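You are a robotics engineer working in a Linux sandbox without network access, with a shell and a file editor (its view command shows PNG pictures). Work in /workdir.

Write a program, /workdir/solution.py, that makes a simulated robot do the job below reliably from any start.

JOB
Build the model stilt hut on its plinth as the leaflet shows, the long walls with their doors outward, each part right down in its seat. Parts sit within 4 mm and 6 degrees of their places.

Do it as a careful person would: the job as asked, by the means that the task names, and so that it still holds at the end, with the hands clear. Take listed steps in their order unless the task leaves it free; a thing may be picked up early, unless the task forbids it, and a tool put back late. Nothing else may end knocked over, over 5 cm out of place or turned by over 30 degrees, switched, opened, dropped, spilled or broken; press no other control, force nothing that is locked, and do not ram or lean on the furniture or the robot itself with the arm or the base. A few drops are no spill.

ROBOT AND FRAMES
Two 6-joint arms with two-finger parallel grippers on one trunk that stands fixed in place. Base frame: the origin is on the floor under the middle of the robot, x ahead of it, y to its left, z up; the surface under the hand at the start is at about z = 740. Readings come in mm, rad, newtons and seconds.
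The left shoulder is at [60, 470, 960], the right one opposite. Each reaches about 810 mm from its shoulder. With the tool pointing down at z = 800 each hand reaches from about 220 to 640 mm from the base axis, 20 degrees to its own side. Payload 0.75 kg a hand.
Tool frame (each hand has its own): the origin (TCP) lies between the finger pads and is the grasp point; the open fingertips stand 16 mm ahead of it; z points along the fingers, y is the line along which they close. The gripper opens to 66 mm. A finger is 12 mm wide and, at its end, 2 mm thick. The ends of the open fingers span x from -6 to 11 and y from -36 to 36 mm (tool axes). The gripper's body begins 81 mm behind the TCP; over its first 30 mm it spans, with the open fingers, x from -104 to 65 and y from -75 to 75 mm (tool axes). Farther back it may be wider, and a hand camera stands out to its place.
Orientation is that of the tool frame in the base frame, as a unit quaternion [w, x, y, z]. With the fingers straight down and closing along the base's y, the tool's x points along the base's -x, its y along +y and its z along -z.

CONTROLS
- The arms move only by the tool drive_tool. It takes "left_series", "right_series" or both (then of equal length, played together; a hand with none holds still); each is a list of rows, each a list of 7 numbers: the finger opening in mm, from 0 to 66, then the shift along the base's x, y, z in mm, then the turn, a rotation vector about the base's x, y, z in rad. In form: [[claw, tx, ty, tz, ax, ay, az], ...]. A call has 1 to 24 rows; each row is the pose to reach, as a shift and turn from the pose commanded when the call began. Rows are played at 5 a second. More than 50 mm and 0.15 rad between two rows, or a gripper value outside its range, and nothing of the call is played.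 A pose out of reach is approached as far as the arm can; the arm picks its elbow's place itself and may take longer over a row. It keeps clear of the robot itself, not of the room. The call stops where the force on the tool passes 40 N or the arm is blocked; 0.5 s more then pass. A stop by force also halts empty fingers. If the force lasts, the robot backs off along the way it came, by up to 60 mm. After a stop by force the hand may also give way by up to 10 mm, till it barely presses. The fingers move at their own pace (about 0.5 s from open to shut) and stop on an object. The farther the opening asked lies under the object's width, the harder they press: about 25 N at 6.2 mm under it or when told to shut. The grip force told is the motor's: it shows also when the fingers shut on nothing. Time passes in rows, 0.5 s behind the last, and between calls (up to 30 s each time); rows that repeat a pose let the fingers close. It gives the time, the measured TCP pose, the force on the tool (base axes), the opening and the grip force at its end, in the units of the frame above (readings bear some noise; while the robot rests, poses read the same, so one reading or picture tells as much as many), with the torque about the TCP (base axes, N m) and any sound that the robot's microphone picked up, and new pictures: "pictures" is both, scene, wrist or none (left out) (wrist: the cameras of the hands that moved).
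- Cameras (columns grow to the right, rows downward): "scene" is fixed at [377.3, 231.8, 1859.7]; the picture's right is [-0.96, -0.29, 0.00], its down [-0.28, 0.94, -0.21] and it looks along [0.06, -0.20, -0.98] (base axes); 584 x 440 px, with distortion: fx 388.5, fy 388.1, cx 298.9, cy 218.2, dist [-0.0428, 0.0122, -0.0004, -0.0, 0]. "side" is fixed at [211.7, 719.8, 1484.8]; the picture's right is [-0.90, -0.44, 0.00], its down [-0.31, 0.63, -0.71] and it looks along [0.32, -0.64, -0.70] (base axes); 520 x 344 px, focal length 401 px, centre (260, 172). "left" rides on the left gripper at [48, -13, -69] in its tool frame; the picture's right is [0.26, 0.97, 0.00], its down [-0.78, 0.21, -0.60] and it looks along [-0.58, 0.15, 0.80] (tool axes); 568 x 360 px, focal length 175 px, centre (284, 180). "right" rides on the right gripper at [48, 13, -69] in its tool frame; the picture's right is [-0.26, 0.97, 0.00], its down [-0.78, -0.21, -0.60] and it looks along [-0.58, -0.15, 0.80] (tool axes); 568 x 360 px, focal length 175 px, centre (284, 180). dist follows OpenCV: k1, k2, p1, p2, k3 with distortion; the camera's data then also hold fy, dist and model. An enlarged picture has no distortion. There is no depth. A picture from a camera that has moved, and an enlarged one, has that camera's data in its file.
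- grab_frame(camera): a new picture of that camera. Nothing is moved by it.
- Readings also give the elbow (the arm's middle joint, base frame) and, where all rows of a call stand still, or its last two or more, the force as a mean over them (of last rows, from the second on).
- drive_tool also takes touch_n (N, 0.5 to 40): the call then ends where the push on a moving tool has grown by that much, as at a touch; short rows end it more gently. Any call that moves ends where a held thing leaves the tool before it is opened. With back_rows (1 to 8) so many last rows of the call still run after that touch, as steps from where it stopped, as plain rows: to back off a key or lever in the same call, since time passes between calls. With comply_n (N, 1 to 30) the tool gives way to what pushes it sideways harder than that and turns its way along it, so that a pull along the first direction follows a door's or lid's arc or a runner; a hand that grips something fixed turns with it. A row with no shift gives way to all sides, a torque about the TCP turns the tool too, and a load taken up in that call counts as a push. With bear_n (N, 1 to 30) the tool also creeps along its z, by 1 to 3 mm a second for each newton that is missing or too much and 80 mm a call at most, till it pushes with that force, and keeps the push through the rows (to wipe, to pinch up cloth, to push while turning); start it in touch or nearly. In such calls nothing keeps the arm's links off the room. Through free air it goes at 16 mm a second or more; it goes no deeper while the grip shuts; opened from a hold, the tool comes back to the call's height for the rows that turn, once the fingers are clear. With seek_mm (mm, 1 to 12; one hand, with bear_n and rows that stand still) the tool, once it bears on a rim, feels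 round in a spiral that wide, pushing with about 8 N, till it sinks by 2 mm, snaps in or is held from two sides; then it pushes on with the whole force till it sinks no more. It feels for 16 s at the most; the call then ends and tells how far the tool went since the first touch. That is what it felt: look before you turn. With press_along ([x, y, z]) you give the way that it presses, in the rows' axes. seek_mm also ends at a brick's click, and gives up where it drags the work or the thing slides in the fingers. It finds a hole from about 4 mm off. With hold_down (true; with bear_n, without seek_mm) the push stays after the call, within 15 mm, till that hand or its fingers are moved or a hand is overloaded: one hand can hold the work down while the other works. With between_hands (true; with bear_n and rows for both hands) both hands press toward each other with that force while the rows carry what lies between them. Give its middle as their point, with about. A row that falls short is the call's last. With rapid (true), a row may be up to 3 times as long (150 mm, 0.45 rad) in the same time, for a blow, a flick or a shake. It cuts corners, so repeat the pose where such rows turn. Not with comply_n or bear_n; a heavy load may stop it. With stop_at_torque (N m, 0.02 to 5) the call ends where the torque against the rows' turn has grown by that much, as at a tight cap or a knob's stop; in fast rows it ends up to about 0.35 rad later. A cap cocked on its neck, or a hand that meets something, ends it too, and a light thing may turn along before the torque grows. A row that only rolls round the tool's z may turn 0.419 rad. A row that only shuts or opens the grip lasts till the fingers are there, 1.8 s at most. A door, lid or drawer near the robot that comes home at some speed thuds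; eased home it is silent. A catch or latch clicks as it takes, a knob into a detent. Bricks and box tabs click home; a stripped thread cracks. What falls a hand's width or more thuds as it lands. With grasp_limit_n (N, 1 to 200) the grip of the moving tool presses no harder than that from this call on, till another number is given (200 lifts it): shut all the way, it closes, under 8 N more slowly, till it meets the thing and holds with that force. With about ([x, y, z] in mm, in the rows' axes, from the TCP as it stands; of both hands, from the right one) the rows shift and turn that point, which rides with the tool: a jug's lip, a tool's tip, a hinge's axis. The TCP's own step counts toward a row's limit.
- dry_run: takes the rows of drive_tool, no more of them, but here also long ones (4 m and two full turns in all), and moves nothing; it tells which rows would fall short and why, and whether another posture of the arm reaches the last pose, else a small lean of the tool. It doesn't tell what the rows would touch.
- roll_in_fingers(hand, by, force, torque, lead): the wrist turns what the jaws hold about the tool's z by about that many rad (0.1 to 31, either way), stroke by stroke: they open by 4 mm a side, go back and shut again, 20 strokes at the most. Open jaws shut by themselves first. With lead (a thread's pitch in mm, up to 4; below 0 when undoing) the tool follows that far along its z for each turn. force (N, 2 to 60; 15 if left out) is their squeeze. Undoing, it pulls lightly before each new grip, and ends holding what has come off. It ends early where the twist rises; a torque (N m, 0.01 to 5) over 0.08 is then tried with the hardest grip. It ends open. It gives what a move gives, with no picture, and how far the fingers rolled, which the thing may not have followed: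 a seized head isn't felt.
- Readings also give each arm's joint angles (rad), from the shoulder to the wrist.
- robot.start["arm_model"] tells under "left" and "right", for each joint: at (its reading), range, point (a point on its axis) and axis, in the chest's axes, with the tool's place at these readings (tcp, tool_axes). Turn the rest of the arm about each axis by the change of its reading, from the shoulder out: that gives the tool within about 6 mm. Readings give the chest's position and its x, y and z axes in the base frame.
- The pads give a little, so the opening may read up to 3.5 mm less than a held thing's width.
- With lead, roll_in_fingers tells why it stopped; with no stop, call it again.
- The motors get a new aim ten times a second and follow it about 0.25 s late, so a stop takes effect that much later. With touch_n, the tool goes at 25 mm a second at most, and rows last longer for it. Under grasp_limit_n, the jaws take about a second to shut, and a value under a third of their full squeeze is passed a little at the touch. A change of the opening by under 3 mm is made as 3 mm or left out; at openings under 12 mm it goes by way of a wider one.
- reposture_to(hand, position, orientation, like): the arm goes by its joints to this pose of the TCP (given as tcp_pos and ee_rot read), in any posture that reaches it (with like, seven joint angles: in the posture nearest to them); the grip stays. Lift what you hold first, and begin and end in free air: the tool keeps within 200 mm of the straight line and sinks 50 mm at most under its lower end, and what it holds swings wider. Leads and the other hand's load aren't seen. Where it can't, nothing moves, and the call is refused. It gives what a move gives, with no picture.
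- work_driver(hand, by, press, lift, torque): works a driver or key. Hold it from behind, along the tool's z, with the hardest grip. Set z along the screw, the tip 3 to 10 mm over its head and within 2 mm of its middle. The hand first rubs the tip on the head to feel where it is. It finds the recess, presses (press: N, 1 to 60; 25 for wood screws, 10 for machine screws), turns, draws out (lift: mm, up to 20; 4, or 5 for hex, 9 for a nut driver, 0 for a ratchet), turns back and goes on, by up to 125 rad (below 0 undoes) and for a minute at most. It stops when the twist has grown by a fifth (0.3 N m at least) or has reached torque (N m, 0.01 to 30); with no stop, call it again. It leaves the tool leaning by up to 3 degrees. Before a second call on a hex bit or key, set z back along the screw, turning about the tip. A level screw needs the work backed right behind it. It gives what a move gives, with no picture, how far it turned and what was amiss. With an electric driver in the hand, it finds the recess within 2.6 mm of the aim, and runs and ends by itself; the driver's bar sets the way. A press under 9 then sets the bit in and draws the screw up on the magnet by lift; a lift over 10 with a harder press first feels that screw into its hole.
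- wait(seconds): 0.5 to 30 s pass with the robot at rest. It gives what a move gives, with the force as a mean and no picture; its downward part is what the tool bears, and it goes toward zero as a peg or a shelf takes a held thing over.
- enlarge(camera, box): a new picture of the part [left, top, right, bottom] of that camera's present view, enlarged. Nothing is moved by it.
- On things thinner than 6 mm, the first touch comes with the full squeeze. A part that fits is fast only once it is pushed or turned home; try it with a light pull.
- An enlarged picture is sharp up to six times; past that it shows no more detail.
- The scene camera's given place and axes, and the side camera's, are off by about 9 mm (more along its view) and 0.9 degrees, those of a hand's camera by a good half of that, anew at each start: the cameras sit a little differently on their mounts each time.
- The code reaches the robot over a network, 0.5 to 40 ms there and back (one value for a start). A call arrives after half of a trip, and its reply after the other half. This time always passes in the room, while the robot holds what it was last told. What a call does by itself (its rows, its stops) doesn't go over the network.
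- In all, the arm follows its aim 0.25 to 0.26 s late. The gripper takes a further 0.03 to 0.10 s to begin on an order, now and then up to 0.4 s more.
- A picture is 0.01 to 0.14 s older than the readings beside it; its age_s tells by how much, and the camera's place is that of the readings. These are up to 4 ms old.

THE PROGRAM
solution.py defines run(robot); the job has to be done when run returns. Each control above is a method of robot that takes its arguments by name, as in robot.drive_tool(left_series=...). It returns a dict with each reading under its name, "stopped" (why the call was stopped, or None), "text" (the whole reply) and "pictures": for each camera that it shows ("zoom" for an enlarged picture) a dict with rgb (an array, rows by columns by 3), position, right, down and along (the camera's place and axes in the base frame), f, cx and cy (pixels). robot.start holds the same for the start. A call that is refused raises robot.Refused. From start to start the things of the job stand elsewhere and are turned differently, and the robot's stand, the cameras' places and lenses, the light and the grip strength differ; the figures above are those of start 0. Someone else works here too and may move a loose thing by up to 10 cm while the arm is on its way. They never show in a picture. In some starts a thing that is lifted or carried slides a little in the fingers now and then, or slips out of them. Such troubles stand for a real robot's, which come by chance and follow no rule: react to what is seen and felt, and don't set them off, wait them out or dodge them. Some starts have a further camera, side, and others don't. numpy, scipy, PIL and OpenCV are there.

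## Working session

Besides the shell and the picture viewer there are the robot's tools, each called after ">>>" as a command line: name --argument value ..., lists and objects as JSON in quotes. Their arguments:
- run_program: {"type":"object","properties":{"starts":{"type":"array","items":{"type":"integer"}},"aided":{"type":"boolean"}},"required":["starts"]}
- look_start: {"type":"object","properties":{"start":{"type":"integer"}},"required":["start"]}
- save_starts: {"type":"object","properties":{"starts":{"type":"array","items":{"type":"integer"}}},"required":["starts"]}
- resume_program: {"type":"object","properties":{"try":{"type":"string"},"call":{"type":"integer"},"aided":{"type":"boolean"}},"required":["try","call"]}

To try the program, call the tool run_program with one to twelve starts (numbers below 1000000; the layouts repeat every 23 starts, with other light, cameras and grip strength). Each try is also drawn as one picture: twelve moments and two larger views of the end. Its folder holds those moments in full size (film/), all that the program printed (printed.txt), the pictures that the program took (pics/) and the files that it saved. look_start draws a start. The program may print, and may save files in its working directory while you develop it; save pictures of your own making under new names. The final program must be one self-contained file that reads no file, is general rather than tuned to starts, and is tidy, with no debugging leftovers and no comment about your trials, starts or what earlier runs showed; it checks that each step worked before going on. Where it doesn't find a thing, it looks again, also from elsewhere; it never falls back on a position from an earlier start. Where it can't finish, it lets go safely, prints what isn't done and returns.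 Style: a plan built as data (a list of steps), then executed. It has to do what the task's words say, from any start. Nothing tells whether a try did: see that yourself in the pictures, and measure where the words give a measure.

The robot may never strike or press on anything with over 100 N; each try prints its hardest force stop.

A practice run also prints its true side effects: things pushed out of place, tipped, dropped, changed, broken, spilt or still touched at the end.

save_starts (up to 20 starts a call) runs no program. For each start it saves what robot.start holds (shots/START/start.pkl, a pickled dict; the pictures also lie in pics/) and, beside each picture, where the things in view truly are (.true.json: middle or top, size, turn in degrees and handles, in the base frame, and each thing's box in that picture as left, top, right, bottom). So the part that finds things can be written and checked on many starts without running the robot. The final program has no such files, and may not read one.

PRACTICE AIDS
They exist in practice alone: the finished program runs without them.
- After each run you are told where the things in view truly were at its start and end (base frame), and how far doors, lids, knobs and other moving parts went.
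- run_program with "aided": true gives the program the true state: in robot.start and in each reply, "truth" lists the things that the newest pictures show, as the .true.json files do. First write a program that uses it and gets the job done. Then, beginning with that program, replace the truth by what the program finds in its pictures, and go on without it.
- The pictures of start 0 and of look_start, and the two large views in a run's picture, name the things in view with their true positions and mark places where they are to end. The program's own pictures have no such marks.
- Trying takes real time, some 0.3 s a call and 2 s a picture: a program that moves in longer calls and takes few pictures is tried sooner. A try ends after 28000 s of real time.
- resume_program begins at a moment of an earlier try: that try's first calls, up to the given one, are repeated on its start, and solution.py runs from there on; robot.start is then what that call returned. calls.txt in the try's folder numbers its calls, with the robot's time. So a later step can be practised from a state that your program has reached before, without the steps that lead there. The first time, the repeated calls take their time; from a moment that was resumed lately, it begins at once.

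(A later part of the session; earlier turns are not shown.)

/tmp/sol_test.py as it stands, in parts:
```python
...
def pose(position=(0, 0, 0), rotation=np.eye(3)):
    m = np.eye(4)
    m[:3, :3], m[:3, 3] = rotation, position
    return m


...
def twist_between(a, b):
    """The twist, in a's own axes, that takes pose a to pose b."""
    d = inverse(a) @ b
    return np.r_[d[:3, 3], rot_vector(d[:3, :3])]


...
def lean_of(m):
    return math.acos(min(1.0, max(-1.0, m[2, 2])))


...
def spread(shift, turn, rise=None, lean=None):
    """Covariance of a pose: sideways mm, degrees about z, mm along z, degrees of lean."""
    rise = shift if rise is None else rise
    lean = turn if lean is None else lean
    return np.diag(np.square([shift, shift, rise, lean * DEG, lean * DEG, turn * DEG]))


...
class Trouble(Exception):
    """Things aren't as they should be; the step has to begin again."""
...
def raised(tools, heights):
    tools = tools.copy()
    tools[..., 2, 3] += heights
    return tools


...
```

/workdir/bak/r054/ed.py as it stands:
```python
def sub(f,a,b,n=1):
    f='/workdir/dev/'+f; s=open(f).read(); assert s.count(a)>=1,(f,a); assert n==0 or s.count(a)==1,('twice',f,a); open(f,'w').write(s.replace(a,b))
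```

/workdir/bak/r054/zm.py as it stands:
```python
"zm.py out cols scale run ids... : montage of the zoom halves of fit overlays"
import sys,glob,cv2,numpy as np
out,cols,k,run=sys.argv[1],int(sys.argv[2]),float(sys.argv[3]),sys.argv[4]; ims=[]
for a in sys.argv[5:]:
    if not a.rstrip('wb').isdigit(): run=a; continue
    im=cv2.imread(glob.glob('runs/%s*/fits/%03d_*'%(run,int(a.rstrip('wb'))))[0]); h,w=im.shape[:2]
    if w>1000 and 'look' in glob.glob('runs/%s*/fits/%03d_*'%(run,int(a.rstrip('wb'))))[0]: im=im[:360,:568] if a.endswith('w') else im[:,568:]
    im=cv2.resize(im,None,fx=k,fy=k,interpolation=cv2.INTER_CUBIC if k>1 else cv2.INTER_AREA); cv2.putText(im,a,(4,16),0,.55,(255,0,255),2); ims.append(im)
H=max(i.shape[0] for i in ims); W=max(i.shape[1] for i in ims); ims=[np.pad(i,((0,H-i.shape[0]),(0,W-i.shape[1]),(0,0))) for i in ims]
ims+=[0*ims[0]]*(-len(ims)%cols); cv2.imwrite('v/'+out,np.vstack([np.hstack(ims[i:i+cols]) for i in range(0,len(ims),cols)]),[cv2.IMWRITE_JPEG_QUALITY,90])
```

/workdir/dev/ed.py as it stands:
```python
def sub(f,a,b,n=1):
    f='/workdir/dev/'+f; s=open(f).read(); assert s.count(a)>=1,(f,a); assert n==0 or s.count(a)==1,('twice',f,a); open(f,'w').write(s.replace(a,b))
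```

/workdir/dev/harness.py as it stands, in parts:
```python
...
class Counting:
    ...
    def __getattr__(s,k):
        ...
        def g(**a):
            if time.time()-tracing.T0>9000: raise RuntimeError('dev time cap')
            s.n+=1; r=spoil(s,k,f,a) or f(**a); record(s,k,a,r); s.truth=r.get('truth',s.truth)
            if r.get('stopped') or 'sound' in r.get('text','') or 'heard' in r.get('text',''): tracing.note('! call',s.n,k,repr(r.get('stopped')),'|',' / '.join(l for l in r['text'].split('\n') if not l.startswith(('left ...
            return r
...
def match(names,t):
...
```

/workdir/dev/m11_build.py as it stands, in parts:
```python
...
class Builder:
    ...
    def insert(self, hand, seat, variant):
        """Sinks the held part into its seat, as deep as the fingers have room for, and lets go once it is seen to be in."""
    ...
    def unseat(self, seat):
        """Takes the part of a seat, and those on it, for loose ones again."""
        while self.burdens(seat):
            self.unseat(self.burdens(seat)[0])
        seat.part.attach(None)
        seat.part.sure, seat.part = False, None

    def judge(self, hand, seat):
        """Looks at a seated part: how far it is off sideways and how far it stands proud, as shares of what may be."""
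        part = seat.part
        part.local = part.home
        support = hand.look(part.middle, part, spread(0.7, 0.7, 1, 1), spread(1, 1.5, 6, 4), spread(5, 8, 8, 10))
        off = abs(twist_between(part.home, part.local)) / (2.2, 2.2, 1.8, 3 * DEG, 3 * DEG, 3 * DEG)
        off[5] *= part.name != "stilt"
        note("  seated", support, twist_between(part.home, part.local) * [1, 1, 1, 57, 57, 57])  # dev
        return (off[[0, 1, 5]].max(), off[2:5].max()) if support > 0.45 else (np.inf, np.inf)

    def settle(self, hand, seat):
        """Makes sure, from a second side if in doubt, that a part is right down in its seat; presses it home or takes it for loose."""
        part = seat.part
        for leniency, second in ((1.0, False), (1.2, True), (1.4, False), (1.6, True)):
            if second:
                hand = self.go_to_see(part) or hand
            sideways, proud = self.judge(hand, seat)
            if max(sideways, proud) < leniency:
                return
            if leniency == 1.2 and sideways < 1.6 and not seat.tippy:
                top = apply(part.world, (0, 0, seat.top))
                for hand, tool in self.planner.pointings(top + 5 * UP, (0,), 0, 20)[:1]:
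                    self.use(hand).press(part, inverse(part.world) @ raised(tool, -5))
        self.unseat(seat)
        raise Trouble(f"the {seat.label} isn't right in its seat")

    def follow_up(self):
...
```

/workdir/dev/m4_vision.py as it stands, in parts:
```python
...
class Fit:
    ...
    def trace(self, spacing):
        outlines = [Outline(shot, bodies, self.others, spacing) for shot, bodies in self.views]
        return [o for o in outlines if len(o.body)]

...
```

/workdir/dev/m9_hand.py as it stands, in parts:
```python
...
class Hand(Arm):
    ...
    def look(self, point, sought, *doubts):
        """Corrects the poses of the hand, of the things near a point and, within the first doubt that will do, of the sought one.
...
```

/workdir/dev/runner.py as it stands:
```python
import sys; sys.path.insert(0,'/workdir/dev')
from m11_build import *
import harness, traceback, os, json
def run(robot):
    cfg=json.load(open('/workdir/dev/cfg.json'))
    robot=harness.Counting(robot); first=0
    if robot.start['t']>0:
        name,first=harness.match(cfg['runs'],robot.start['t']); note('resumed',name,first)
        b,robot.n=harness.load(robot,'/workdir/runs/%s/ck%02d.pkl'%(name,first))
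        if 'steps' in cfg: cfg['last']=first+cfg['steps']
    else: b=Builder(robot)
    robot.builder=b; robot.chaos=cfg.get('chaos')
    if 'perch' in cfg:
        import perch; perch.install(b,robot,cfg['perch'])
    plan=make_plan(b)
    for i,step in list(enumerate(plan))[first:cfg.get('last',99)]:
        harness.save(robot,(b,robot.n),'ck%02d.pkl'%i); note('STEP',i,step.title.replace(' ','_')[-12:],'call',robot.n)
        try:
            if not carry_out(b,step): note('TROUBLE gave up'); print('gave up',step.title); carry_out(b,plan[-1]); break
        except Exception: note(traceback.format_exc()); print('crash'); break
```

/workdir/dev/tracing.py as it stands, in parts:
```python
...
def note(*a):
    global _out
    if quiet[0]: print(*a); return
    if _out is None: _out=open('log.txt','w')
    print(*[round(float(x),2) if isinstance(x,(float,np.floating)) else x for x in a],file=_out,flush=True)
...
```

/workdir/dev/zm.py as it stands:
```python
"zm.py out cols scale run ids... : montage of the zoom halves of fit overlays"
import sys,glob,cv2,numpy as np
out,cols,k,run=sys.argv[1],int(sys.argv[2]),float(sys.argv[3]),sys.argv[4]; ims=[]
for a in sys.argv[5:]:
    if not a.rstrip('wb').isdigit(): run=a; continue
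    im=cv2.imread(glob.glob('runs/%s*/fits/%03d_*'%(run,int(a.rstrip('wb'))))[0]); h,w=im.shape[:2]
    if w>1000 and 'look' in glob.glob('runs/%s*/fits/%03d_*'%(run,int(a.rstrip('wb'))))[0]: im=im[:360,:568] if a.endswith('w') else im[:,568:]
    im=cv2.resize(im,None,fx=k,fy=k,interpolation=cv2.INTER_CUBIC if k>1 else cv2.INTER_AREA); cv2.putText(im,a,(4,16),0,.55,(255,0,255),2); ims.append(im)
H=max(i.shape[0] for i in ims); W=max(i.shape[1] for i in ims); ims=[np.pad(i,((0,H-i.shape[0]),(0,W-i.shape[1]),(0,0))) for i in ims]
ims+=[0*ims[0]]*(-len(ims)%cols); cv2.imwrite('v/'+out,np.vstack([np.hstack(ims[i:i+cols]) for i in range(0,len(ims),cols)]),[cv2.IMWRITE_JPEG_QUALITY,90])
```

View /workdir/v/a.jpg

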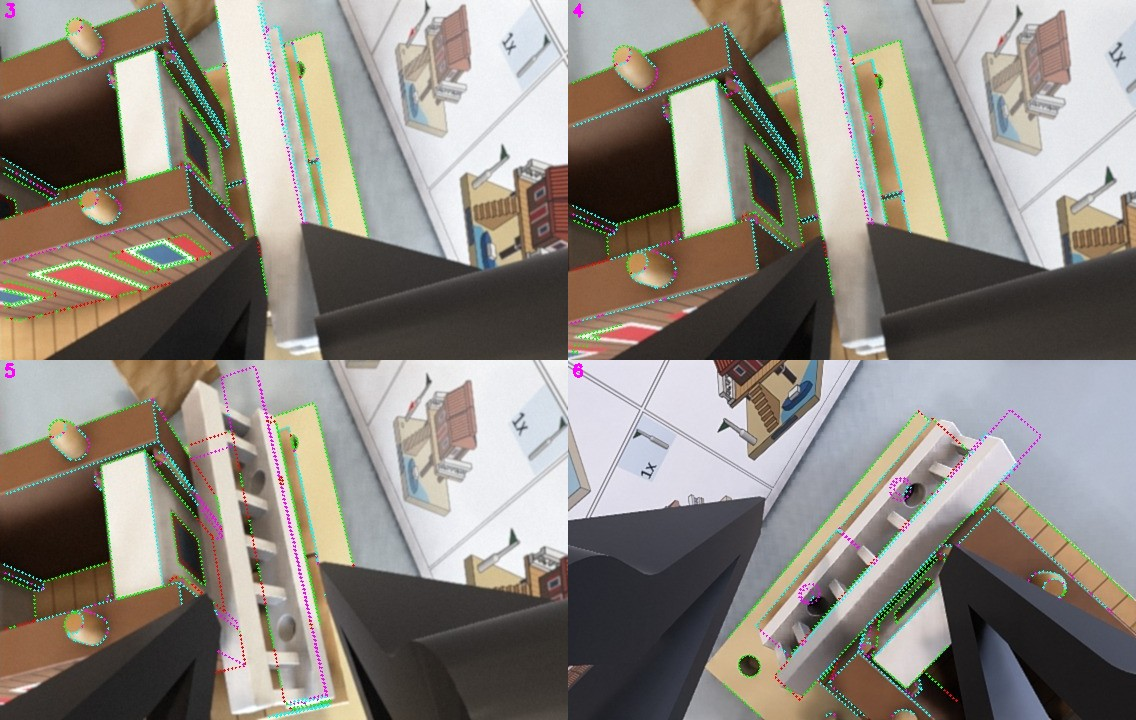

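```bash
cd /workdir; grep -n "^def rot_\|^def nudge\|^def spread\|^def raised\|^def pose" -A3 dev/m1_math.py | head -60; grep -n "def takes" -A42 dev/m10_choose.py; grep -n "def stroke" -A28 dev/m10_choose.py
```

```text
21:def rot_y(angle):
22-    c, s = math.cos(angle), math.sin(angle)
23-    return np.array([[c, 0, s], [0, 1.0, 0], [-s, 0, c]])
24-
--
26:def rot_z(angle):
27-    c, s = math.cos(angle), math.sin(angle)
28-    return np.array([[c, -s, 0], [s, c, 0], [0, 0, 1.0]])
29-
--
31:def rot_vector(matrix):
32-    return Rotation.from_matrix(matrix).as_rotvec()
33-
34-
35:def pose(position=(0, 0, 0), rotation=np.eye(3)):
36-    m = np.eye(4)
37-    m[:3, :3], m[:3, 3] = rotation, position
38-    return m
--
62:def nudge(twist):
63-    return pose(twist[:3], rot(twist[3:]))
64-
65-
--
102:def spread(shift, turn, rise=None, lean=None):
103-    """Covariance of a pose: sideways mm, degrees about z, mm along z, degrees of lean."""
104-    rise = shift if rise is None else rise
105-    lean = turn if lean is None else lean
106:    def takes(self, part, rest, relief, askew, grasps=None):
107-        """For each hand that has any, the priced grasps that take a part from where it is and can put it down in a resting pose."""
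108-        grasps = grasps or grasps_between(part.name, part.world, rest)
109-        if askew:
110-            grasps = grasps.joined([grasps.askew(part.world, s * lean * DEG, s * twist * DEG)
111-                                    for lean, twist in ((10, 0), (18, 0), (0, 14), (0, 26)) for s in BOTH])
112-        costs = {hand: rate_tools(hand, relief, part.world @ grasps.entries, grasps.widths + 9, 30, 1.5)[0] for hand in self.hands if len(grasps)}
113-        return {hand: grasps.priced(cost + self.whim * self.random.random(len(cost))) for hand, cost in costs.items() if np.isfinite(cost).any()}
114-
115-    def seatings(self, hand, relief, seat, tools, widths, caution=1.0):
116-        """For each of some grasps: the cost of seating a part with it, the variant of the seat, and the height to let go at."""
117-        tools = (self.site.plinth.world @ np.array(seat.variants))[:, None] @ tools
118-        rated = rate_tools(hand, relief, tools.reshape(-1, 4, 4), np.tile(widths + 5, len(tools)), seat.depth + 12, seat.spare, caution)
119-        costs, lifts = (a.reshape(len(tools), -1) for a in rated)
120-        variants = costs.argmin(0)
121-        return costs.min(0), variants, lifts[variants, np.arange(len(variants))]
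122-
123-    def finals(self, seat, relief):
124-        """For each hand that has any, the priced grasps with which it can fill a seat."""
125-        grasps = upright_grasps(seat.kind)
126-        finals = {hand: grasps.priced(self.seatings(hand, relief, seat, grasps.tools, grasps.widths)[0]) for hand in self.hands}
127-        return {hand: grasps.varied() for hand, grasps in finals.items() if len(grasps)}
128-
129-    def free_places(self, part, rest, avoid=(), on_plinth=False):
130-        """Poses in which a part could rest on the table or on the plinth, well clear of all else."""
131-        base, low, high = ((shifted(self.site.plinth.world, PLINTH_TOP * UP), (-85, -80), (85, 80)) if on_plinth
132-                           else (self.site.table.world, (-280, -480), (120, 480)))
133-        x, y, yaw = self.random.uniform((*low, -math.pi), (*high, math.pi), (12000, 3)).T
134-        middle = apply(rest, part.shape.centre) * (1, 1, 0) + (0, 0, TABLE_Z)
135-        places = base @ poses_of(np.c_[x, y, 0 * x], Rotation.from_rotvec(np.outer(yaw, UP)).as_matrix()) @ shifted(rest, -middle)
136-        relief = Relief([thing for thing in self.site.things if thing is not part] + list(avoid))
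137-        points = np.vstack([part.shape.start[::3], 0.4 * part.shape.start[::8] + 0.6 * part.shape.middle])
138-        return places[relief.heights(placed(places, points), 12).max(1) < base[2, 3] + 1][:3000]
139-
140-    def brink(self, part, places):
141-        """The cost of places near the table's edges, where a part that slips would fall to the floor."""
142-        table = self.site.table
143-        middles = placed(inverse(table.world) @ places, part.shape.centre[None])[:, 0, :2]
144-        return 2.5 * np.square(np.maximum(1 - (table.shape.high[:2] - abs(middles)).min(1) / 130, 0))
145-
146-    def best_at(self, places, relief, options):
147-        """For each place, the cheapest of the hands' grasps there: its cost, hand and row. Without a relief only reach counts."""
148-        best = np.full((3, len(places)), np.inf)
257:    def stroke(self, part):
258-        """The best stroke of the fingertips that pushes a part along to where it is easier to take."""
259-        with_it, without, strokes = self.hands[0].relief(), self.hands[0].relief(part), []
260-        points, centre = apply(part.world, part.shape.start), apply(part.world, part.shape.centre)
261-
262-        def plight(shift):
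263-            crowded = np.mean([(without.heights(points + shift, margin) > TABLE_Z).mean() for margin in (0, 12, 28)])
264-            return 10 * crowded + norm((centre + shift - HANDOVER.middle)[:2]) / 50 + 2 * self.brink(part, shifted(part.world, shift)[None])[0]
265-
266-        for heading, length in itertools.product(range(0, 360, 20), (35, 70)):
267-            along, aside, _ = ((points - centre) @ rot_z(heading * DEG)).T
268-            way, met = rot_z(heading * DEG)[:, 0], abs(aside) < 10
269-            start, shift = centre + (along[met].min(initial=0) - 14) * way, (length + 14) * way
270-            start[2] = without.heights(np.linspace(start, start + shift, 30), 7).max() + 5
271-            blocked = without.lift(points + np.linspace(8 * way, length * way, 8)[:, None], 0, 0).max() > 3
272-            if blocked or start[2] > points[met, 2].max(initial=0) - 4 or plight(length * way) > plight(0 * way):
273-                continue
274-            tools, openings = pointing_at(start), np.full(len(POINTINGS), 10.0)
275-            after = plight(length * way) + self.whim * self.random.random()
276-            for hand in self.hands:
277-                costs = rate_tools(hand, with_it, tools, openings, 45)[0]
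278-                for share in (0.5, 1.0) if np.isfinite(costs).any() else ():
279-                    costs += rate_tools(hand, without, pose(share * shift) @ tools, openings, 45)[0]
280-                strokes.append(Carry(costs.min() + after, hand, part, inverse(part.world) @ tools[costs.argmin()], None, 10.0, shift))
281-        return cheapest(strokes)
282-
283-    # ---- the plinth's place
284-
285-    def detours(self, kind):
```

```bash
cd /workdir; python3 - <<'E'
import sys; sys.path.insert(0,'dev')
from ed import sub
sub('m11_build.py','''        support = hand.look(part.middle, part, spread(0.7, 0.7, 1, 1), spread(1, 1.5, 6, 4), spread(5, 8, 8, 10))
''','''        support = part.support = hand.look(part.middle, part, spread(0.7, 0.7, 1, 1), spread(1, 1.5, 6, 4), spread(5, 8, 8, 10))
''')
sub('m11_build.py','''    def settle(self, hand, seat):
''','''    def trace(self, hand, seat):
        """Finds out which way a part leans that has toppled at its seat."""
        part = seat.part
        best = part.support, part.local
        for axis, angle in itertools.product(np.eye(3)[:2], (-45, 45, -22, 22)):
            if best[0] < 0.8:
                part.local = raised(part.home, min(seat.depth, 6)) @ pose((0, 0, 0), rot(angle * DEG * axis))
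                support = hand.look(part.middle, part, spread(3, 5, 3, 8))
                note("  trace", axis, angle, support, twist_between(part.home, part.local) * [1, 1, 1, 57, 57, 57])  # dev
                best = max(best, (support, part.local), key=lambda item: item[0])
        part.local, part.tumbled = best[1], lean_of(best[1]) > 10 * DEG

    def settle(self, hand, seat):
''')
sub('m11_build.py','''        self.unseat(seat)
        raise Trouble(f"the {seat.label} isn't right in its seat")
''','''        if part.vote > -0.3:
            self.trace(hand, seat)
        self.unseat(seat)
        raise Trouble(f"the {seat.label} isn't right in its seat")
''')
sub('harness.py','''time.time()-tracing.T0>9000''','''time.time()-tracing.T0>s.__dict__.get('cap',9000)''')
sub('runner.py','''robot.chaos=cfg.get('chaos')''','''robot.chaos=cfg.get('chaos'); robot.cap=cfg.get('cap',9000)''')
E
cp dev/runner.py solution.py; grep -n "def hue_vote" -A22 dev/m5_find.py dev/m4_vision.py | cut -d- -f3- ; grep "look railing" runs/068_start178/log.txt | sed -n 5,8p | cut -c1-80;  grep "look railing" runs/066_start164/log.txt | sed -n 5,8p | cut -c1-80
echo '{"runs":["065_start178"],"steps":1,"cap":900,"perch":[[4,0,0]]}' > dev/cfg.json
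```

```text
dev/m5_find.py:55:def hue_vote(shot, body, others):
    """From -1 to 1: whether the pixels that a body would cover have its hue rather than that of what lies behind it."""
    others = [other for other in others if other is not body]
    columns, rows = np.mgrid[3:shot.size[0]:6, 3:shot.size[1]:6].reshape(2, -1)
    with_it, without = (Hits(shot, bodies, np.c_[columns, rows]) for bodies in ([body] + others, others))
    colours = cv2.blur(shot.rgb, (3, 3))[rows, columns]
    seen, own, behind = (tint_of(c)[:, :2] for c in (colours, PALETTE[with_it.material], PALETTE[without.material]))
    fair = (colours.max(1) > 45) & (colours.max(1) < 250) & with_it.drawn
    rest = fair & (with_it.body > 0)
    seen = seen - (np.median((seen - own)[rest], axis=0) if rest.any() else 0)
    telling = fair & (with_it.body == 0) & (without.material != UNKNOWN) & (np.linalg.norm(own - behind, axis=1) > 0.2)
    votes = np.sign(np.square(seen - behind).sum(1) - np.square(seen - own).sum(1))[telling]
    return votes.sum() / (len(votes) + 40)


def wrong_way_up(shot, deck, others):
    """Whether a shot shows plank joints on what is taken for a deck board's underside, or none on what is taken for its top."""
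    top = apply(inverse(deck.world), shot.frame.world[:3, 3])[2] > 0
    pixels = shot.project(apply(deck.world, [(x, y, DECK_TOP * top) for y in (-20, -12, 12, 20) for x in np.arange(-72, 72, 0.5)]))
    in_view = shot.holds(pixels, 2) & (Hits(shot, [deck] + [other for other in others if other is not deck], pixels).body == 0)
    dips = cv2.morphologyEx(np.log(look_up(shot.slope(0.9)[2], pixels[None]) + 1), cv2.MORPH_BLACKHAT, np.ones((1, 9)))
    spans = np.linalg.norm(pixels[23::24] - pixels[::24], axis=1) * in_view.reshape(-1, 24).all(1)
    deepest = dips.reshape(-1, 24).max(1)[spans > max(np.sort(spans)[-17], 10)]
  look railing [  0.56 396.  ] vote 0.9 all [  0.75 918.28] bias [ 0.57  0.04  0
  look railing [  0.64 291.04] vote 0.85 all [  0.85 658.2 ] bias [ 0.47  0.04  
  look railing [  0.67 252.04] vote 0.64 all [  0.83 618.6 ] bias [ 0.35  0.09  
  look railing [  0.33 323.4 ] vote 0.73 all [  0.81 829.16] bias [ 0.1  -0.01  
  look railing [  0.43 241.  ] vote -0.83 all [  0.84 730.48] bias [ 0.91  0.3  
  look railing [  0.88 272.32] vote -0.85 all [   0.82 1210.44] bias [ 0.56 -0.2
  look railing [  0.65 278.8 ] vote -0.84 all [   0.82 1191.6 ] bias [ 0.59 -0.3
  look railing [  0.66 300.28] vote -0.85 all [  0.87 994.32] bias [ 0.28  0.12 
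```

>>> resume_program --try "065_start178" --call 649

```text
start 178: the program ran to its end; ended at 911 s after 144 calls; force stops 0; side effects: none; picture: runs/070_start178/film.png
truly, at the start (base frame, mm): hut plinth middle [477.0, 76.0, 755.0], turned 175.0 degrees; dark stilt middle [321.0, 310.0, 782.0], turned -91.0 degrees; dark stilt middle [320.0, 264.0, 782.0], turned -91.0 degrees; dark stilt middle [319.0, 218.0, 782.0], turned -91.0 degrees; dark stilt middle [319.0, 172.0, 782.0], turned -91.0 degrees; dark beam middle [437.0, 333.0, 754.0], turned -89.0 degrees; deck board middle [508.0, 429.0, 747.0], turned -4.0 degrees; long wall middle [305.0, -127.0, 768.0], turned -76.0 degrees; white end wall middle [424.0, -95.0, 764.0], turned -41.0 degrees; roof half middle [290.0, 7.0, 762.0], turned -75.0 degrees; white railing middle [451.0, -388.0, 756.0], turned -169.0 degrees; dark beam middle [269.0, 261.0, 754.0], turned 2.0 degrees; deck board middle [425.0, 559.0, 747.0], turned 40.0 degrees; long wall middle [363.0, -145.0, 768.0], turned 81.0 degrees; white end wall middle [519.0, -135.0, 764.0], turned 80.0 degrees; roof half middle [551.0, -246.0, 762.0], turned -10.0 degrees
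truly, at the end (base frame, mm): hut plinth middle [477.0, 76.0, 755.0], turned 175.0 degrees; dark stilt middle [435.0, 10.0, 784.0], turned 144.0 degrees; dark stilt middle [518.0, 3.0, 784.0], turned 174.0 degrees; dark beam middle [522.0, 45.0, 826.0], turned 175.0 degrees; deck board middle [478.0, 20.0, 833.0], turned 175.0 degrees; long wall middle [478.0, 22.0, 862.0], turned -5.0 degrees; white end wall middle [438.0, 51.0, 858.0], turned -4.0 degrees; roof half middle [290.0, 7.0, 762.0], turned -75.0 degrees; white railing middle [559.0, 42.0, 850.0], turned -6.0 degrees; deck board middle [483.0, 77.0, 833.0], turned 175.0 degrees; long wall middle [482.0, 74.0, 862.0], turned 175.0 degrees; white end wall middle [522.0, 44.0, 858.0], turned 176.0 degrees; roof half middle [551.0, -246.0, 762.0], turned -10.0 degrees; white railing middle [605.0, 32.0, 747.0], turned -1.0 degrees; white flag pole middle [556.0, 309.0, 796.0], turned -153.0 degrees; wooden stair middle [510.0, 248.0, 774.0], turned 110.0 degrees
seat part 13 (railing): the left railing isn't right in its seat
```

```bash
cd /workdir; for r in $(ls -d runs/070*); do echo $r; grep "PERCH\|TRUE\|^==\|TROUBLE\|seated\|gone\|refuted\|^railing\|trace" $r/log.txt | cut -c1-170 | head -40; done
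```

```text
runs/070_start178
== left railing right cost 4.17 tilt 46.0 at [ 0.   45.14 38.32]   t 708.3
PERCH -4.0 0 0 left railing
  seated 0.0 [0. 0. 0. 0. 0. 0.]
  seated 0.49 [-17.58   2.83  -3.44  -1.58  16.82  -0.16]
  seated 0.47 [-18.09   1.38   0.61 -20.01  19.62   1.58]
  seated 0.4 [0. 0. 0. 0. 0. 0.]
  trace [1. 0. 0.] -45 0.22 [  0.     0.     6.   -44.77   0.     0.  ]
  trace [1. 0. 0.] 45 0.3 [ 0.    0.    6.   44.77  0.    0.  ]
  trace [1. 0. 0.] -22 0.28 [  0.     0.     6.   -21.89   0.     0.  ]
  trace [1. 0. 0.] 22 0.33 [ 0.    0.    6.   21.89  0.    0.  ]
  trace [0. 1. 0.] -45 0.27 [  0.     0.     6.     0.   -44.77   0.  ]
  trace [0. 1. 0.] 45 0.34 [ 0.    0.    6.    0.   44.77  0.  ]
  trace [0. 1. 0.] -22 0.24 [  0.     0.     6.     0.   -21.89   0.  ]
  trace [0. 1. 0.] 22 0.33 [ 0.    0.    6.    0.   21.89  0.  ]
TROUBLE the left railing isn't right in its seat
  gone railing [563.98  36.96 833.39] -1.01
railing [(1.18, 599, 31, 772, 65, 'T'), (1.13, 608, 35, 747, 95, 'r'), (1.09, 608, 35, 747, 95, 'r')]
== examine railing [ 453.98 -386.73  740.  ]
  refuted
== examine flag [569.85 317.51 740.  ]
== examine railing [584.72  31.46 765.38]
  refuted
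railing [(1.35, 457, -385, 757, 17, 'T'), (1.29, 457, -387, 760, 18, 'T'), (1.13, 608, 35, 747, 95, 'r'), (1.1, 608, 35, 747, 95, 'r')]
== examine railing [ 461.66 -384.05  741.47]
== examine railing [623.75  35.12 748.64]
== left railing right cost 4.33 tilt 51.0 at [ 0.   45.48 37.43]   t 861.0
  seated 0.82 [-0.46  0.14  0.8   0.81  0.6  -0.9 ]
```

```bash
cd /workdir; grep -n "== examine railing" -A9 runs/070_start178/log.txt | cut -c1-150 | grep -v "each" | head -50; echo '{"runs":["065_start178"],"steps":1,"cap":900,"perch":[[-4,0,0]]}' > dev/cfg.json
```

```text
118:== examine railing [ 453.98 -386.73  740.  ]
119-  alone 0.7 [-0.01  1.24  0.    0.   -0.    0.43]
120-  alone 0.7 [-0.01  1.26  0.    0.   -0.    0.43]
121-  alone 0.69 [-0.02  1.26  0.    0.   -0.    0.43]
122-  alone 0.73 [-1.34  1.33  1.13  0.5   3.1   0.32]
123-  #18 look t111
125-  look railing [  0.69 195.84] vote -0.15 all [  0.93 125.96] bias [-0.61  0.46 -0.35  0.19 -0.03 -0.02] sd [0.88 0.9  0.05 0.05 0.05 0.31]
126-  refuted
127-== examine flag [569.85 317.51 740.  ]
--
135:== examine railing [584.72  31.46 765.38]
136-  alone 0.3 [ 1.89  0.79  3.09 -0.86  0.38  0.43]
137-  alone 0.49 [ 7.17  6.54  8.53  7.38 -3.28 -3.68]
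138-  alone 0.29 [ 0.98 -9.31  1.9  -1.09  0.48  0.54]
139-  alone 0.6 [ 8.47 -4.37  1.98  6.57 16.65 -3.59]
140-  #20 look t123
142-  look railing [  0.63 233.32] vote -0.23 all [  0.85 366.92] bias [ 0.76 -0.13 -0.17  0.02  0.18 -0.07] sd [1.62 1.03 0.81 0.32 1.26 1.12]
143-  refuted
144-railing [(1.35, 457, -385, 757, 17, 'T'), (1.29, 457, -387, 760, 18, 'T'), (1.13, 608, 35, 747, 95, 'r'), (1.1, 608, 35, 747, 95, 'r')]
--
146:== examine railing [ 461.66 -384.05  741.47]
147-  alone 0.39 [ 0.12 -0.03 -0.04  0.04 -0.    0.14]
148-  alone 0.3 [-1.85  0.14  0.56  0.96 -0.01  3.18]
149-  alone 0.39 [ 0.12 -0.03 -0.04  0.05 -0.    0.15]
150-  alone 0.69 [-7.64  0.43  1.62  1.18 16.61 -0.44]
151-  #22 look t154
153-  look railing [  0.75 173.84] vote -0.09 all [  0.93 112.48] bias [-0.24  0.17 -1.23  0.03  0.04 -0.04] sd [1.15 1.19 1.75 1.15 0.54 0.43]
154:== examine railing [623.75  35.12 748.64]
155-  alone 0.86 [ 0.06 -0.53  0.69 -0.13  0.    0.  ]
156-  alone 0.86 [ 0.06 -0.54  0.69 -0.13  0.    0.  ]
157-  alone 0.86 [ 0.06 -0.54  0.69 -0.13  0.    0.  ]
158-  alone 0.86 [-2.89 -0.98  1.58 -0.15  6.72  0.21]
159-  #23 look t162
161-  look railing [  0.86 340.8 ] vote 0.02 all [  0.79 284.  ] bias [ 0.08  0.06  0.09 -0.17  0.12  0.03] sd [0.08 0.79 0.7  0.24 0.05 0.05]
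162-== left railing right cost 4.33 tilt 51.0 at [ 0.   45.48 37.43]   t 861.0
163-  alone 0.65 [-0.16  0.51 -0.02 -0.04 -0.    0.89]
```

>>> resume_program --try "065_start178" --call 649

```text
start 178: the program ran to its end; ended at 777 s after 51 calls; force stops 0; side effects: none; picture: runs/071_start178/film.png
truly, at the start (base frame, mm): hut plinth middle [477.0, 76.0, 755.0], turned 175.0 degrees; dark stilt middle [321.0, 310.0, 782.0], turned -91.0 degrees; dark stilt middle [320.0, 264.0, 782.0], turned -91.0 degrees; dark stilt middle [319.0, 218.0, 782.0], turned -91.0 degrees; dark stilt middle [319.0, 172.0, 782.0], turned -91.0 degrees; dark beam middle [437.0, 333.0, 754.0], turned -89.0 degrees; deck board middle [508.0, 429.0, 747.0], turned -4.0 degrees; long wall middle [305.0, -127.0, 768.0], turned -76.0 degrees; white end wall middle [424.0, -95.0, 764.0], turned -41.0 degrees; roof half middle [290.0, 7.0, 762.0], turned -75.0 degrees; white railing middle [451.0, -388.0, 756.0], turned -169.0 degrees; dark beam middle [269.0, 261.0, 754.0], turned 2.0 degrees; deck board middle [425.0, 559.0, 747.0], turned 40.0 degrees; long wall middle [363.0, -145.0, 768.0], turned 81.0 degrees; white end wall middle [519.0, -135.0, 764.0], turned 80.0 degrees; roof half middle [551.0, -246.0, 762.0], turned -10.0 degrees
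truly, at the end (base frame, mm): hut plinth middle [477.0, 76.0, 755.0], turned 175.0 degrees; dark stilt middle [435.0, 10.0, 784.0], turned 144.0 degrees; dark stilt middle [518.0, 3.0, 784.0], turned 174.0 degrees; deck board middle [478.0, 20.0, 833.0], turned 175.0 degrees; long wall middle [478.0, 22.0, 862.0], turned -5.0 degrees; white end wall middle [438.0, 51.0, 858.0], turned -5.0 degrees; roof half middle [290.0, 7.0, 762.0], turned -75.0 degrees; white railing middle [451.0, -388.0, 756.0], turned -169.0 degrees; deck board middle [483.0, 77.0, 833.0], turned 175.0 degrees; long wall middle [482.0, 75.0, 862.0], turned 175.0 degrees; white end wall middle [522.0, 44.0, 858.0], turned 175.0 degrees; roof half middle [551.0, -246.0, 762.0], turned -10.0 degrees; white railing middle [549.0, 42.0, 851.0], turned 177.0 degrees; white flag pole middle [556.0, 309.0, 796.0], turned -153.0 degrees; wooden stair middle [510.0, 248.0, 774.0], turned 110.0 degrees; blue boat middle [334.0, -295.0, 752.0], turned -93.0 degrees
```

```bash
cd /workdir; for r in $(ls -d runs/071*); do echo $r; grep "PERCH\|TRUE\|^==\|TROUBLE\|seated\|gone\|refuted\|^railing\|trace" $r/log.txt | cut -c1-170 | head -50; done
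```

```text
runs/071_start178
== left railing right cost 4.17 tilt 46.0 at [ 0.   45.14 38.32]   t 708.3
PERCH 4.0 0 0 left railing
  seated 0.53 [ 2.55  0.15 -0.29 -0.19 -1.68  1.67]
  seated 0.68 [19.63 -5.1  16.98  0.74 -6.18  1.66]
  seated 0.64 [17.91 -1.86  9.41  1.81 -2.27  1.83]
  seated 0.53 [ 2.56  0.   -0.34  0.87 -2.68  1.49]
```

```bash
cd /workdir; cat > dev/t53.py <<'E'
import re,glob,sys,collections,numpy as np
D=collections.defaultdict(list)
for f in sorted(sum([glob.glob('runs/%s_*/log.txt'%p) for p in sys.argv[1:]],[])):
    if f[14:17] in('170','175'): continue
    kind=None; ctx=''
    for l in open(f):
        if l.startswith('== '): ctx=l.split()[1]
        m=re.match(r'  look (\w+) \[ *([\d.]+) +([\d.]+) *\] vote (\S+)',l)
        if m: kind=m[1]; n=float(m[3]); vote=float(m[4])
        m=re.match(r'  seated (\S+) \[(.*)\]',l)
        if m:
            v=np.array([float(x) for x in m[2].split()]); s=float(m[1])
            if kind=='stilt': v[5]=0
            if (abs(v)/[2.2,2.2,1.8,3,3,3]).max()<1.0 and s>.45: D[kind].append((s,n,f[5:17],ctx))
for k,v in D.items():
    s=np.array([x[0] for x in v]); print(k,len(s),np.percentile(s,[0,2,5,10,25,50]).round(2),[(x[0],int(x[1]),x[2][-3:],x[3][:4]) for x in sorted(v)[:4]])
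E
python3 dev/t53.py 061 065
```

```text
stilt 88 [0.83 0.85 0.88 0.89 0.91 0.93] [(0.83, 108, '142', 'fron'), (0.84, 106, '138', 'fron'), (0.85, 146, '164', 'back'), (0.85, 188, '142', 'back')]
beam 44 [0.78 0.87 0.9  0.9  0.94 0.95] [(0.78, 330, '178', 'left'), (0.88, 279, '166', 'righ'), (0.9, 251, '171', 'left'), (0.9, 349, '139', 'left')]
deck 39 [0.72 0.74 0.77 0.77 0.82 0.89] [(0.72, 300, '166', 'back'), (0.75, 171, '157', 'back'), (0.77, 148, '179', 'fron'), (0.77, 166, '164', 'fron')]
wall 52 [0.6  0.67 0.69 0.7  0.73 0.81] [(0.6, 52, '179', 'susp'), (0.67, 399, '177', 'fron'), (0.68, 445, '178', 'back'), (0.69, 263, '139', 'fron')]
end 38 [0.85 0.88 0.9  0.91 0.92 0.94] [(0.85, 129, '179', 'righ'), (0.89, 147, '177', 'righ'), (0.9, 148, '151', 'righ'), (0.91, 126, '178', 'righ')]
railing 76 [0.75 0.78 0.79 0.84 0.87 0.9 ] [(0.75, 273, '178', 'insp'), (0.76, 318, '139', 'left'), (0.79, 274, '168', 'left'), (0.79, 301, '138', 'left')]
roof 76 [0.53 0.55 0.6  0.64 0.7  0.79] [(0.53, 344, '151', 'insp'), (0.53, 344, '166', 'insp'), (0.57, 341, '171', 'insp'), (0.58, 366, '164', 'insp')]
stairs 38 [0.72 0.73 0.74 0.75 0.78 0.83] [(0.72, 184, '138', 'stai'), (0.73, 214, '159', 'insp'), (0.74, 193, '138', 'insp'), (0.75, 186, '177', 'insp')]
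boat 38 [0.63 0.64 0.67 0.73 0.78 0.84] [(0.63, 305, '139', 'boat'), (0.64, 323, '138', 'insp'), (0.67, 345, '157', 'boat'), (0.72, 349, '151', 'insp')]
flag 38 [0.76 0.78 0.81 0.81 0.84 0.87] [(0.76, 190, '168', 'insp'), (0.79, 203, '157', 'insp'), (0.81, 134, '178', 'flag'), (0.81, 192, '179', 'insp')]
```

```bash
cd /workdir; python3 - <<'E'
import sys; sys.path.insert(0,'dev')
from ed import sub
sub('m11_build.py','''off[2:5].max()) if support > 0.45 else (np.inf, np.inf)''','''off[2:5].max()) if support > (0.66 if seat.tippy else 0.45) else (np.inf, np.inf)''')
E
```

```text
(no output)
```

>>> resume_program --try "065_start178" --call 649

```text
start 178: the program ran to its end; ended at 915 s after 145 calls; force stops 0; side effects: none; picture: runs/072_start178/film.png
truly, at the start (base frame, mm): hut plinth middle [477.0, 76.0, 755.0], turned 175.0 degrees; dark stilt middle [321.0, 310.0, 782.0], turned -91.0 degrees; dark stilt middle [320.0, 264.0, 782.0], turned -91.0 degrees; dark stilt middle [319.0, 218.0, 782.0], turned -91.0 degrees; dark stilt middle [319.0, 172.0, 782.0], turned -91.0 degrees; dark beam middle [437.0, 333.0, 754.0], turned -89.0 degrees; deck board middle [508.0, 429.0, 747.0], turned -4.0 degrees; long wall middle [305.0, -127.0, 768.0], turned -76.0 degrees; white end wall middle [424.0, -95.0, 764.0], turned -41.0 degrees; roof half middle [290.0, 7.0, 762.0], turned -75.0 degrees; white railing middle [451.0, -388.0, 756.0], turned -169.0 degrees; dark beam middle [269.0, 261.0, 754.0], turned 2.0 degrees; deck board middle [425.0, 559.0, 747.0], turned 40.0 degrees; long wall middle [363.0, -145.0, 768.0], turned 81.0 degrees; white end wall middle [519.0, -135.0, 764.0], turned 80.0 degrees; roof half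 middle [551.0, -246.0, 762.0], turned -10.0 degrees
truly, at the end (base frame, mm): hut plinth middle [477.0, 76.0, 755.0], turned 175.0 degrees; dark stilt middle [434.0, 10.0, 784.0], turned 144.0 degrees; dark stilt middle [518.0, 3.0, 784.0], turned 174.0 degrees; dark beam middle [522.0, 45.0, 826.0], turned 175.0 degrees; deck board middle [478.0, 20.0, 833.0], turned 175.0 degrees; long wall middle [478.0, 22.0, 862.0], turned -5.0 degrees; white end wall middle [438.0, 52.0, 858.0], turned -5.0 degrees; roof half middle [290.0, 7.0, 762.0], turned -75.0 degrees; white railing middle [401.0, 56.0, 850.0], turned -5.0 degrees; deck board middle [483.0, 77.0, 833.0], turned 175.0 degrees; long wall middle [482.0, 75.0, 862.0], turned 175.0 degrees; white end wall middle [522.0, 44.0, 858.0], turned 175.0 degrees; roof half middle [551.0, -246.0, 762.0], turned -10.0 degrees; white railing middle [548.0, 42.0, 851.0], turned 175.0 degrees; white flag pole middle [556.0, 309.0, 796.0], turned -153.0 degrees; wooden stair middle [510.0, 248.0, 774.0], turned 110.0 degrees
seat part 13 (railing): the left railing isn't right in its seat
```

```bash
cd /workdir; for r in $(ls -d runs/072*); do echo $r; grep "PERCH\|TRUE\|^==\|TROUBLE\|seated\|gone\|refuted\|^railing\|trace" $r/log.txt | cut -c1-170 | head -50; done
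```

```text
runs/072_start178
== left railing right cost 4.17 tilt 46.0 at [ 0.   45.14 38.32]   t 708.3
PERCH 4.0 0 0 left railing
  seated 0.55 [ 3.02  0.56 -0.57 -2.   -2.42  0.51]
  seated 0.52 [ 0.17 -0.48  2.72  1.95  9.57  0.23]
  seated 0.52 [ 6.38 -1.11  4.75 -1.34 -0.87  0.62]
  seated 0.6 [-2.24 -0.16  9.51 -1.54  6.01  0.74]
  trace [1. 0. 0.] -45 0.22 [  0.     0.     6.   -44.77   0.     0.  ]
  trace [1. 0. 0.] 45 0.23 [ 0.    0.    6.   44.77  0.    0.  ]
  trace [1. 0. 0.] -22 0.36 [  0.     0.     6.   -21.89   0.     0.  ]
  trace [1. 0. 0.] 22 0.58 [-3.78 -0.58  4.7  18.61  5.33 -4.94]
  trace [0. 1. 0.] -45 0.31 [  0.     0.     6.     0.   -44.77   0.  ]
  trace [0. 1. 0.] 45 0.83 [ 1.72  0.67  4.35  0.25 35.24  0.48]
TROUBLE the left railing isn't right in its seat
== examine railing [ 453.88 -385.81  740.  ]
  refuted
== examine railing [559.82  44.31 837.73]
== examine flag [569.85 317.51 740.  ]
railing [(1.36, 457, -385, 757, 17, 'T'), (1.34, 457, -384, 757, 17, 'T'), (1.07, 453, -385, 756, 0, 'r')]
== examine railing [ 461.66 -384.12  741.47]
  refuted
railing [(1.36, 457, -385, 757, 17, 'T'), (1.34, 457, -384, 757, 17, 'T'), (1.07, 453, -385, 756, 0, 'r')]
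== examine railing [ 461.66 -384.12  741.47]
== right railing right cost 2.14 tilt 23.0 at [ 0.   -4.53 41.06]   t 864.4
  seated 0.94 [-0.68 -0.34 -0.23 -0.26  0.42  0.44]
```

```bash
cd /workdir; echo '{"runs":["065_start178"],"steps":2,"cap":1200,"perch":[[-4,0,0]]}' > dev/cfg.json; grep -n "== examine railing" -A8 runs/072_start178/log.txt | grep "#\|look rail\|==" | cut -c1-90; python3 dev/zm.py a.jpg 2 1.0 070 18 22
```

```text
109:== examine railing [ 453.88 -385.81  740.  ]
114-  #16 look t97
116-  look railing [  0.68 193.96] vote -0.11 all [  0.95 127.96] bias [-0.55  0.19 -0.43 
118:== examine railing [559.82  44.31 837.73]
120-  #17 look t106
122-  look railing [  0.91 447.  ] vote 0.95 all [  0.87 633.92] bias [-0.09 -0.06  0.77 -
123-== examine flag [569.85 317.51 740.  ]
133:== examine railing [ 461.66 -384.12  741.47]
138-  #20 look t139
140-  look railing [  0.71 178.68] vote -0.11 all [  0.94 106.36] bias [-0.25  0.1  -1.14 
144:== examine railing [ 461.66 -384.12  741.47]
149-  #22 look t167
151-  look railing [  0.8  166.52] vote -0.05 all [  0.9  184.52] bias [ 0.49 -0.04  0.16 
152-== right railing right cost 2.14 tilt 23.0 at [ 0.   -4.53 41.06]   t 864.4
```

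View /workdir/v/a.jpg

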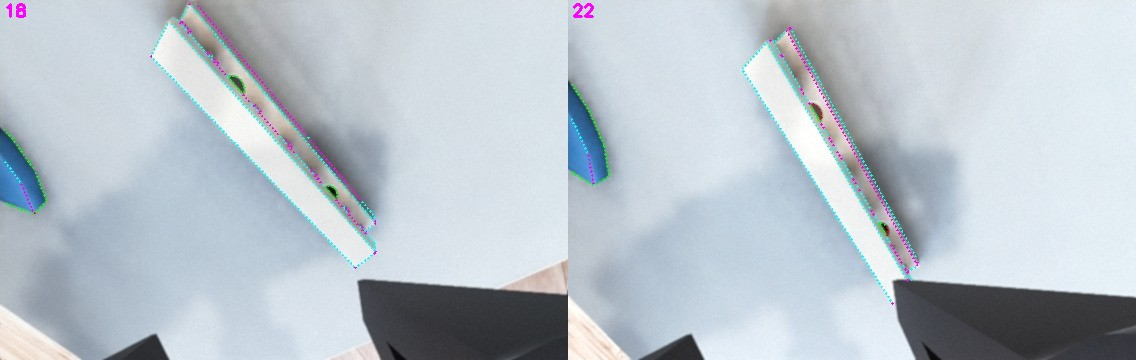

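>>> resume_program --try "065_start178" --call 649

```text
start 178: the program ran to its end; ended at 1091 s after 294 calls; force stops 0; side effects: none; picture: runs/073_start178/film.png
truly, at the start (base frame, mm): hut plinth middle [477.0, 76.0, 755.0], turned 175.0 degrees; dark stilt middle [321.0, 310.0, 782.0], turned -91.0 degrees; dark stilt middle [320.0, 264.0, 782.0], turned -91.0 degrees; dark stilt middle [319.0, 218.0, 782.0], turned -91.0 degrees; dark stilt middle [319.0, 172.0, 782.0], turned -91.0 degrees; dark beam middle [437.0, 333.0, 754.0], turned -89.0 degrees; deck board middle [508.0, 429.0, 747.0], turned -4.0 degrees; long wall middle [305.0, -127.0, 768.0], turned -76.0 degrees; white end wall middle [424.0, -95.0, 764.0], turned -41.0 degrees; roof half middle [290.0, 7.0, 762.0], turned -75.0 degrees; white railing middle [451.0, -388.0, 756.0], turned -169.0 degrees; dark beam middle [269.0, 261.0, 754.0], turned 2.0 degrees; deck board middle [425.0, 559.0, 747.0], turned 40.0 degrees; long wall middle [363.0, -145.0, 768.0], turned 81.0 degrees; white end wall middle [519.0, -135.0, 764.0], turned 80.0 degrees; roof half middle [551.0, -246.0, 762.0], turned -10.0 degrees
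truly, at the end (base frame, mm): hut plinth middle [477.0, 76.0, 755.0], turned 175.0 degrees; dark stilt middle [435.0, 10.0, 784.0], turned 144.0 degrees; dark stilt middle [518.0, 3.0, 784.0], turned 174.0 degrees; deck board middle [478.0, 20.0, 833.0], turned 175.0 degrees; long wall middle [478.0, 22.0, 862.0], turned -5.0 degrees; white end wall middle [438.0, 51.0, 858.0], turned -5.0 degrees; roof half middle [475.0, 537.0, 762.0], turned 66.0 degrees; white railing middle [401.0, 55.0, 850.0], turned -5.0 degrees; deck board middle [483.0, 77.0, 833.0], turned 175.0 degrees; long wall middle [482.0, 74.0, 862.0], turned 175.0 degrees; white end wall middle [522.0, 44.0, 858.0], turned 175.0 degrees; roof half middle [551.0, -246.0, 762.0], turned -10.0 degrees; white railing middle [549.0, 42.0, 851.0], turned 177.0 degrees; white flag pole middle [556.0, 309.0, 796.0], turned -153.0 degrees; wooden stair middle [510.0, 248.0, 774.0], turned 110.0 degrees; blue boat middle [334.0, -295.0, 752.0], turned -93.0 degrees
seat part 13 (railing): the left railing isn't right in its seat
seat part 14 (railing): no part can be brought to the place of the left railing
seat part 14 (railing): no part can be brought to the place of the left railing
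seat part 14 (railing): no part can be brought to the place of the left railing
seat part 14 (railing): no part can be brought to the place of the left railing
seat part 14 (railing): no part can be brought to the place of the left railing
seat part 14 (railing): no part can be brought to the place of the left railing
seat part 14 (railing): no part can be brought to the place of the left railing
seat part 14 (railing): no part can be brought to the place of the left railing
seat part 14 (railing): no part can be brought to the place of the left railing
gave up seat part 14 (railing)
```

```bash
cd /workdir; for r in $(ls -d runs/073*); do echo $r; grep "PERCH\|TRUE\|^==\|TROUBLE\|seated\|gone\|refuted\|^railing\|STEP" $r/log.txt | cut -c1-170 | head -50; done
```

```text
runs/073_start178
STEP 18 13_(railing) call 649
== left railing right cost 4.17 tilt 46.0 at [ 0.   45.14 38.32]   t 708.3
PERCH 4.0 0 0 left railing
  seated 0.53 [ 2.49  0.39 -0.37 -0.29 -1.3   1.57]
  seated 0.58 [16.49 -5.31 16.7   0.78 -0.65  1.55]
  seated 0.65 [17.89 -2.15  9.82  2.69 -2.38  1.76]
  seated 0.58 [ 7.16 -0.15 21.62  0.22 12.15  1.5 ]
TROUBLE the left railing isn't right in its seat
== examine railing [ 453.77 -385.85  740.  ]
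  refuted
== examine railing [560.58  44.98 839.04]
== examine flag [569.85 317.51 740.  ]
railing [(1.38, 457, -384, 756, 17, 'T'), (1.34, 457, -385, 757, 17, 'T'), (1.1, 445, -379, 794, 123, 'T')]
== examine railing [ 461.23 -382.21  741.06]
== right railing right cost 2.16 tilt 23.0 at [ 0.    4.53 41.06]   t 842.8
  seated 0.87 [ 0.65 -0.17  0.52  0.12 -0.36  0.07]
STEP 19 14_(railing) call 778
== RELAY roof left cost 3.74 tilt 0.0 at [ 0.  2. 21.]   t 897.5
TROUBLE no part can be brought to the place of the left railing
== examine railing [560.3   44.52 839.04]
TROUBLE no part can be brought to the place of the left railing
== examine railing [560.27  44.58 839.03]
TROUBLE no part can be brought to the place of the left railing
== examine railing [560.46  44.61 839.03]
TROUBLE no part can be brought to the place of the left railing
== examine railing [560.64  44.75 839.02]
TROUBLE no part can be brought to the place of the left railing
== examine railing [560.22  44.72 839.02]
TROUBLE no part can be brought to the place of the left railing
== examine railing [560.63  44.81 839.01]
TROUBLE no part can be brought to the place of the left railing
== examine railing [560.4   44.92 839.01]
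TROUBLE no part can be brought to the place of the left railing
== examine railing [560.3   44.9  839.02]
TROUBLE no part can be brought to the place of the left railing
TROUBLE gave up
```

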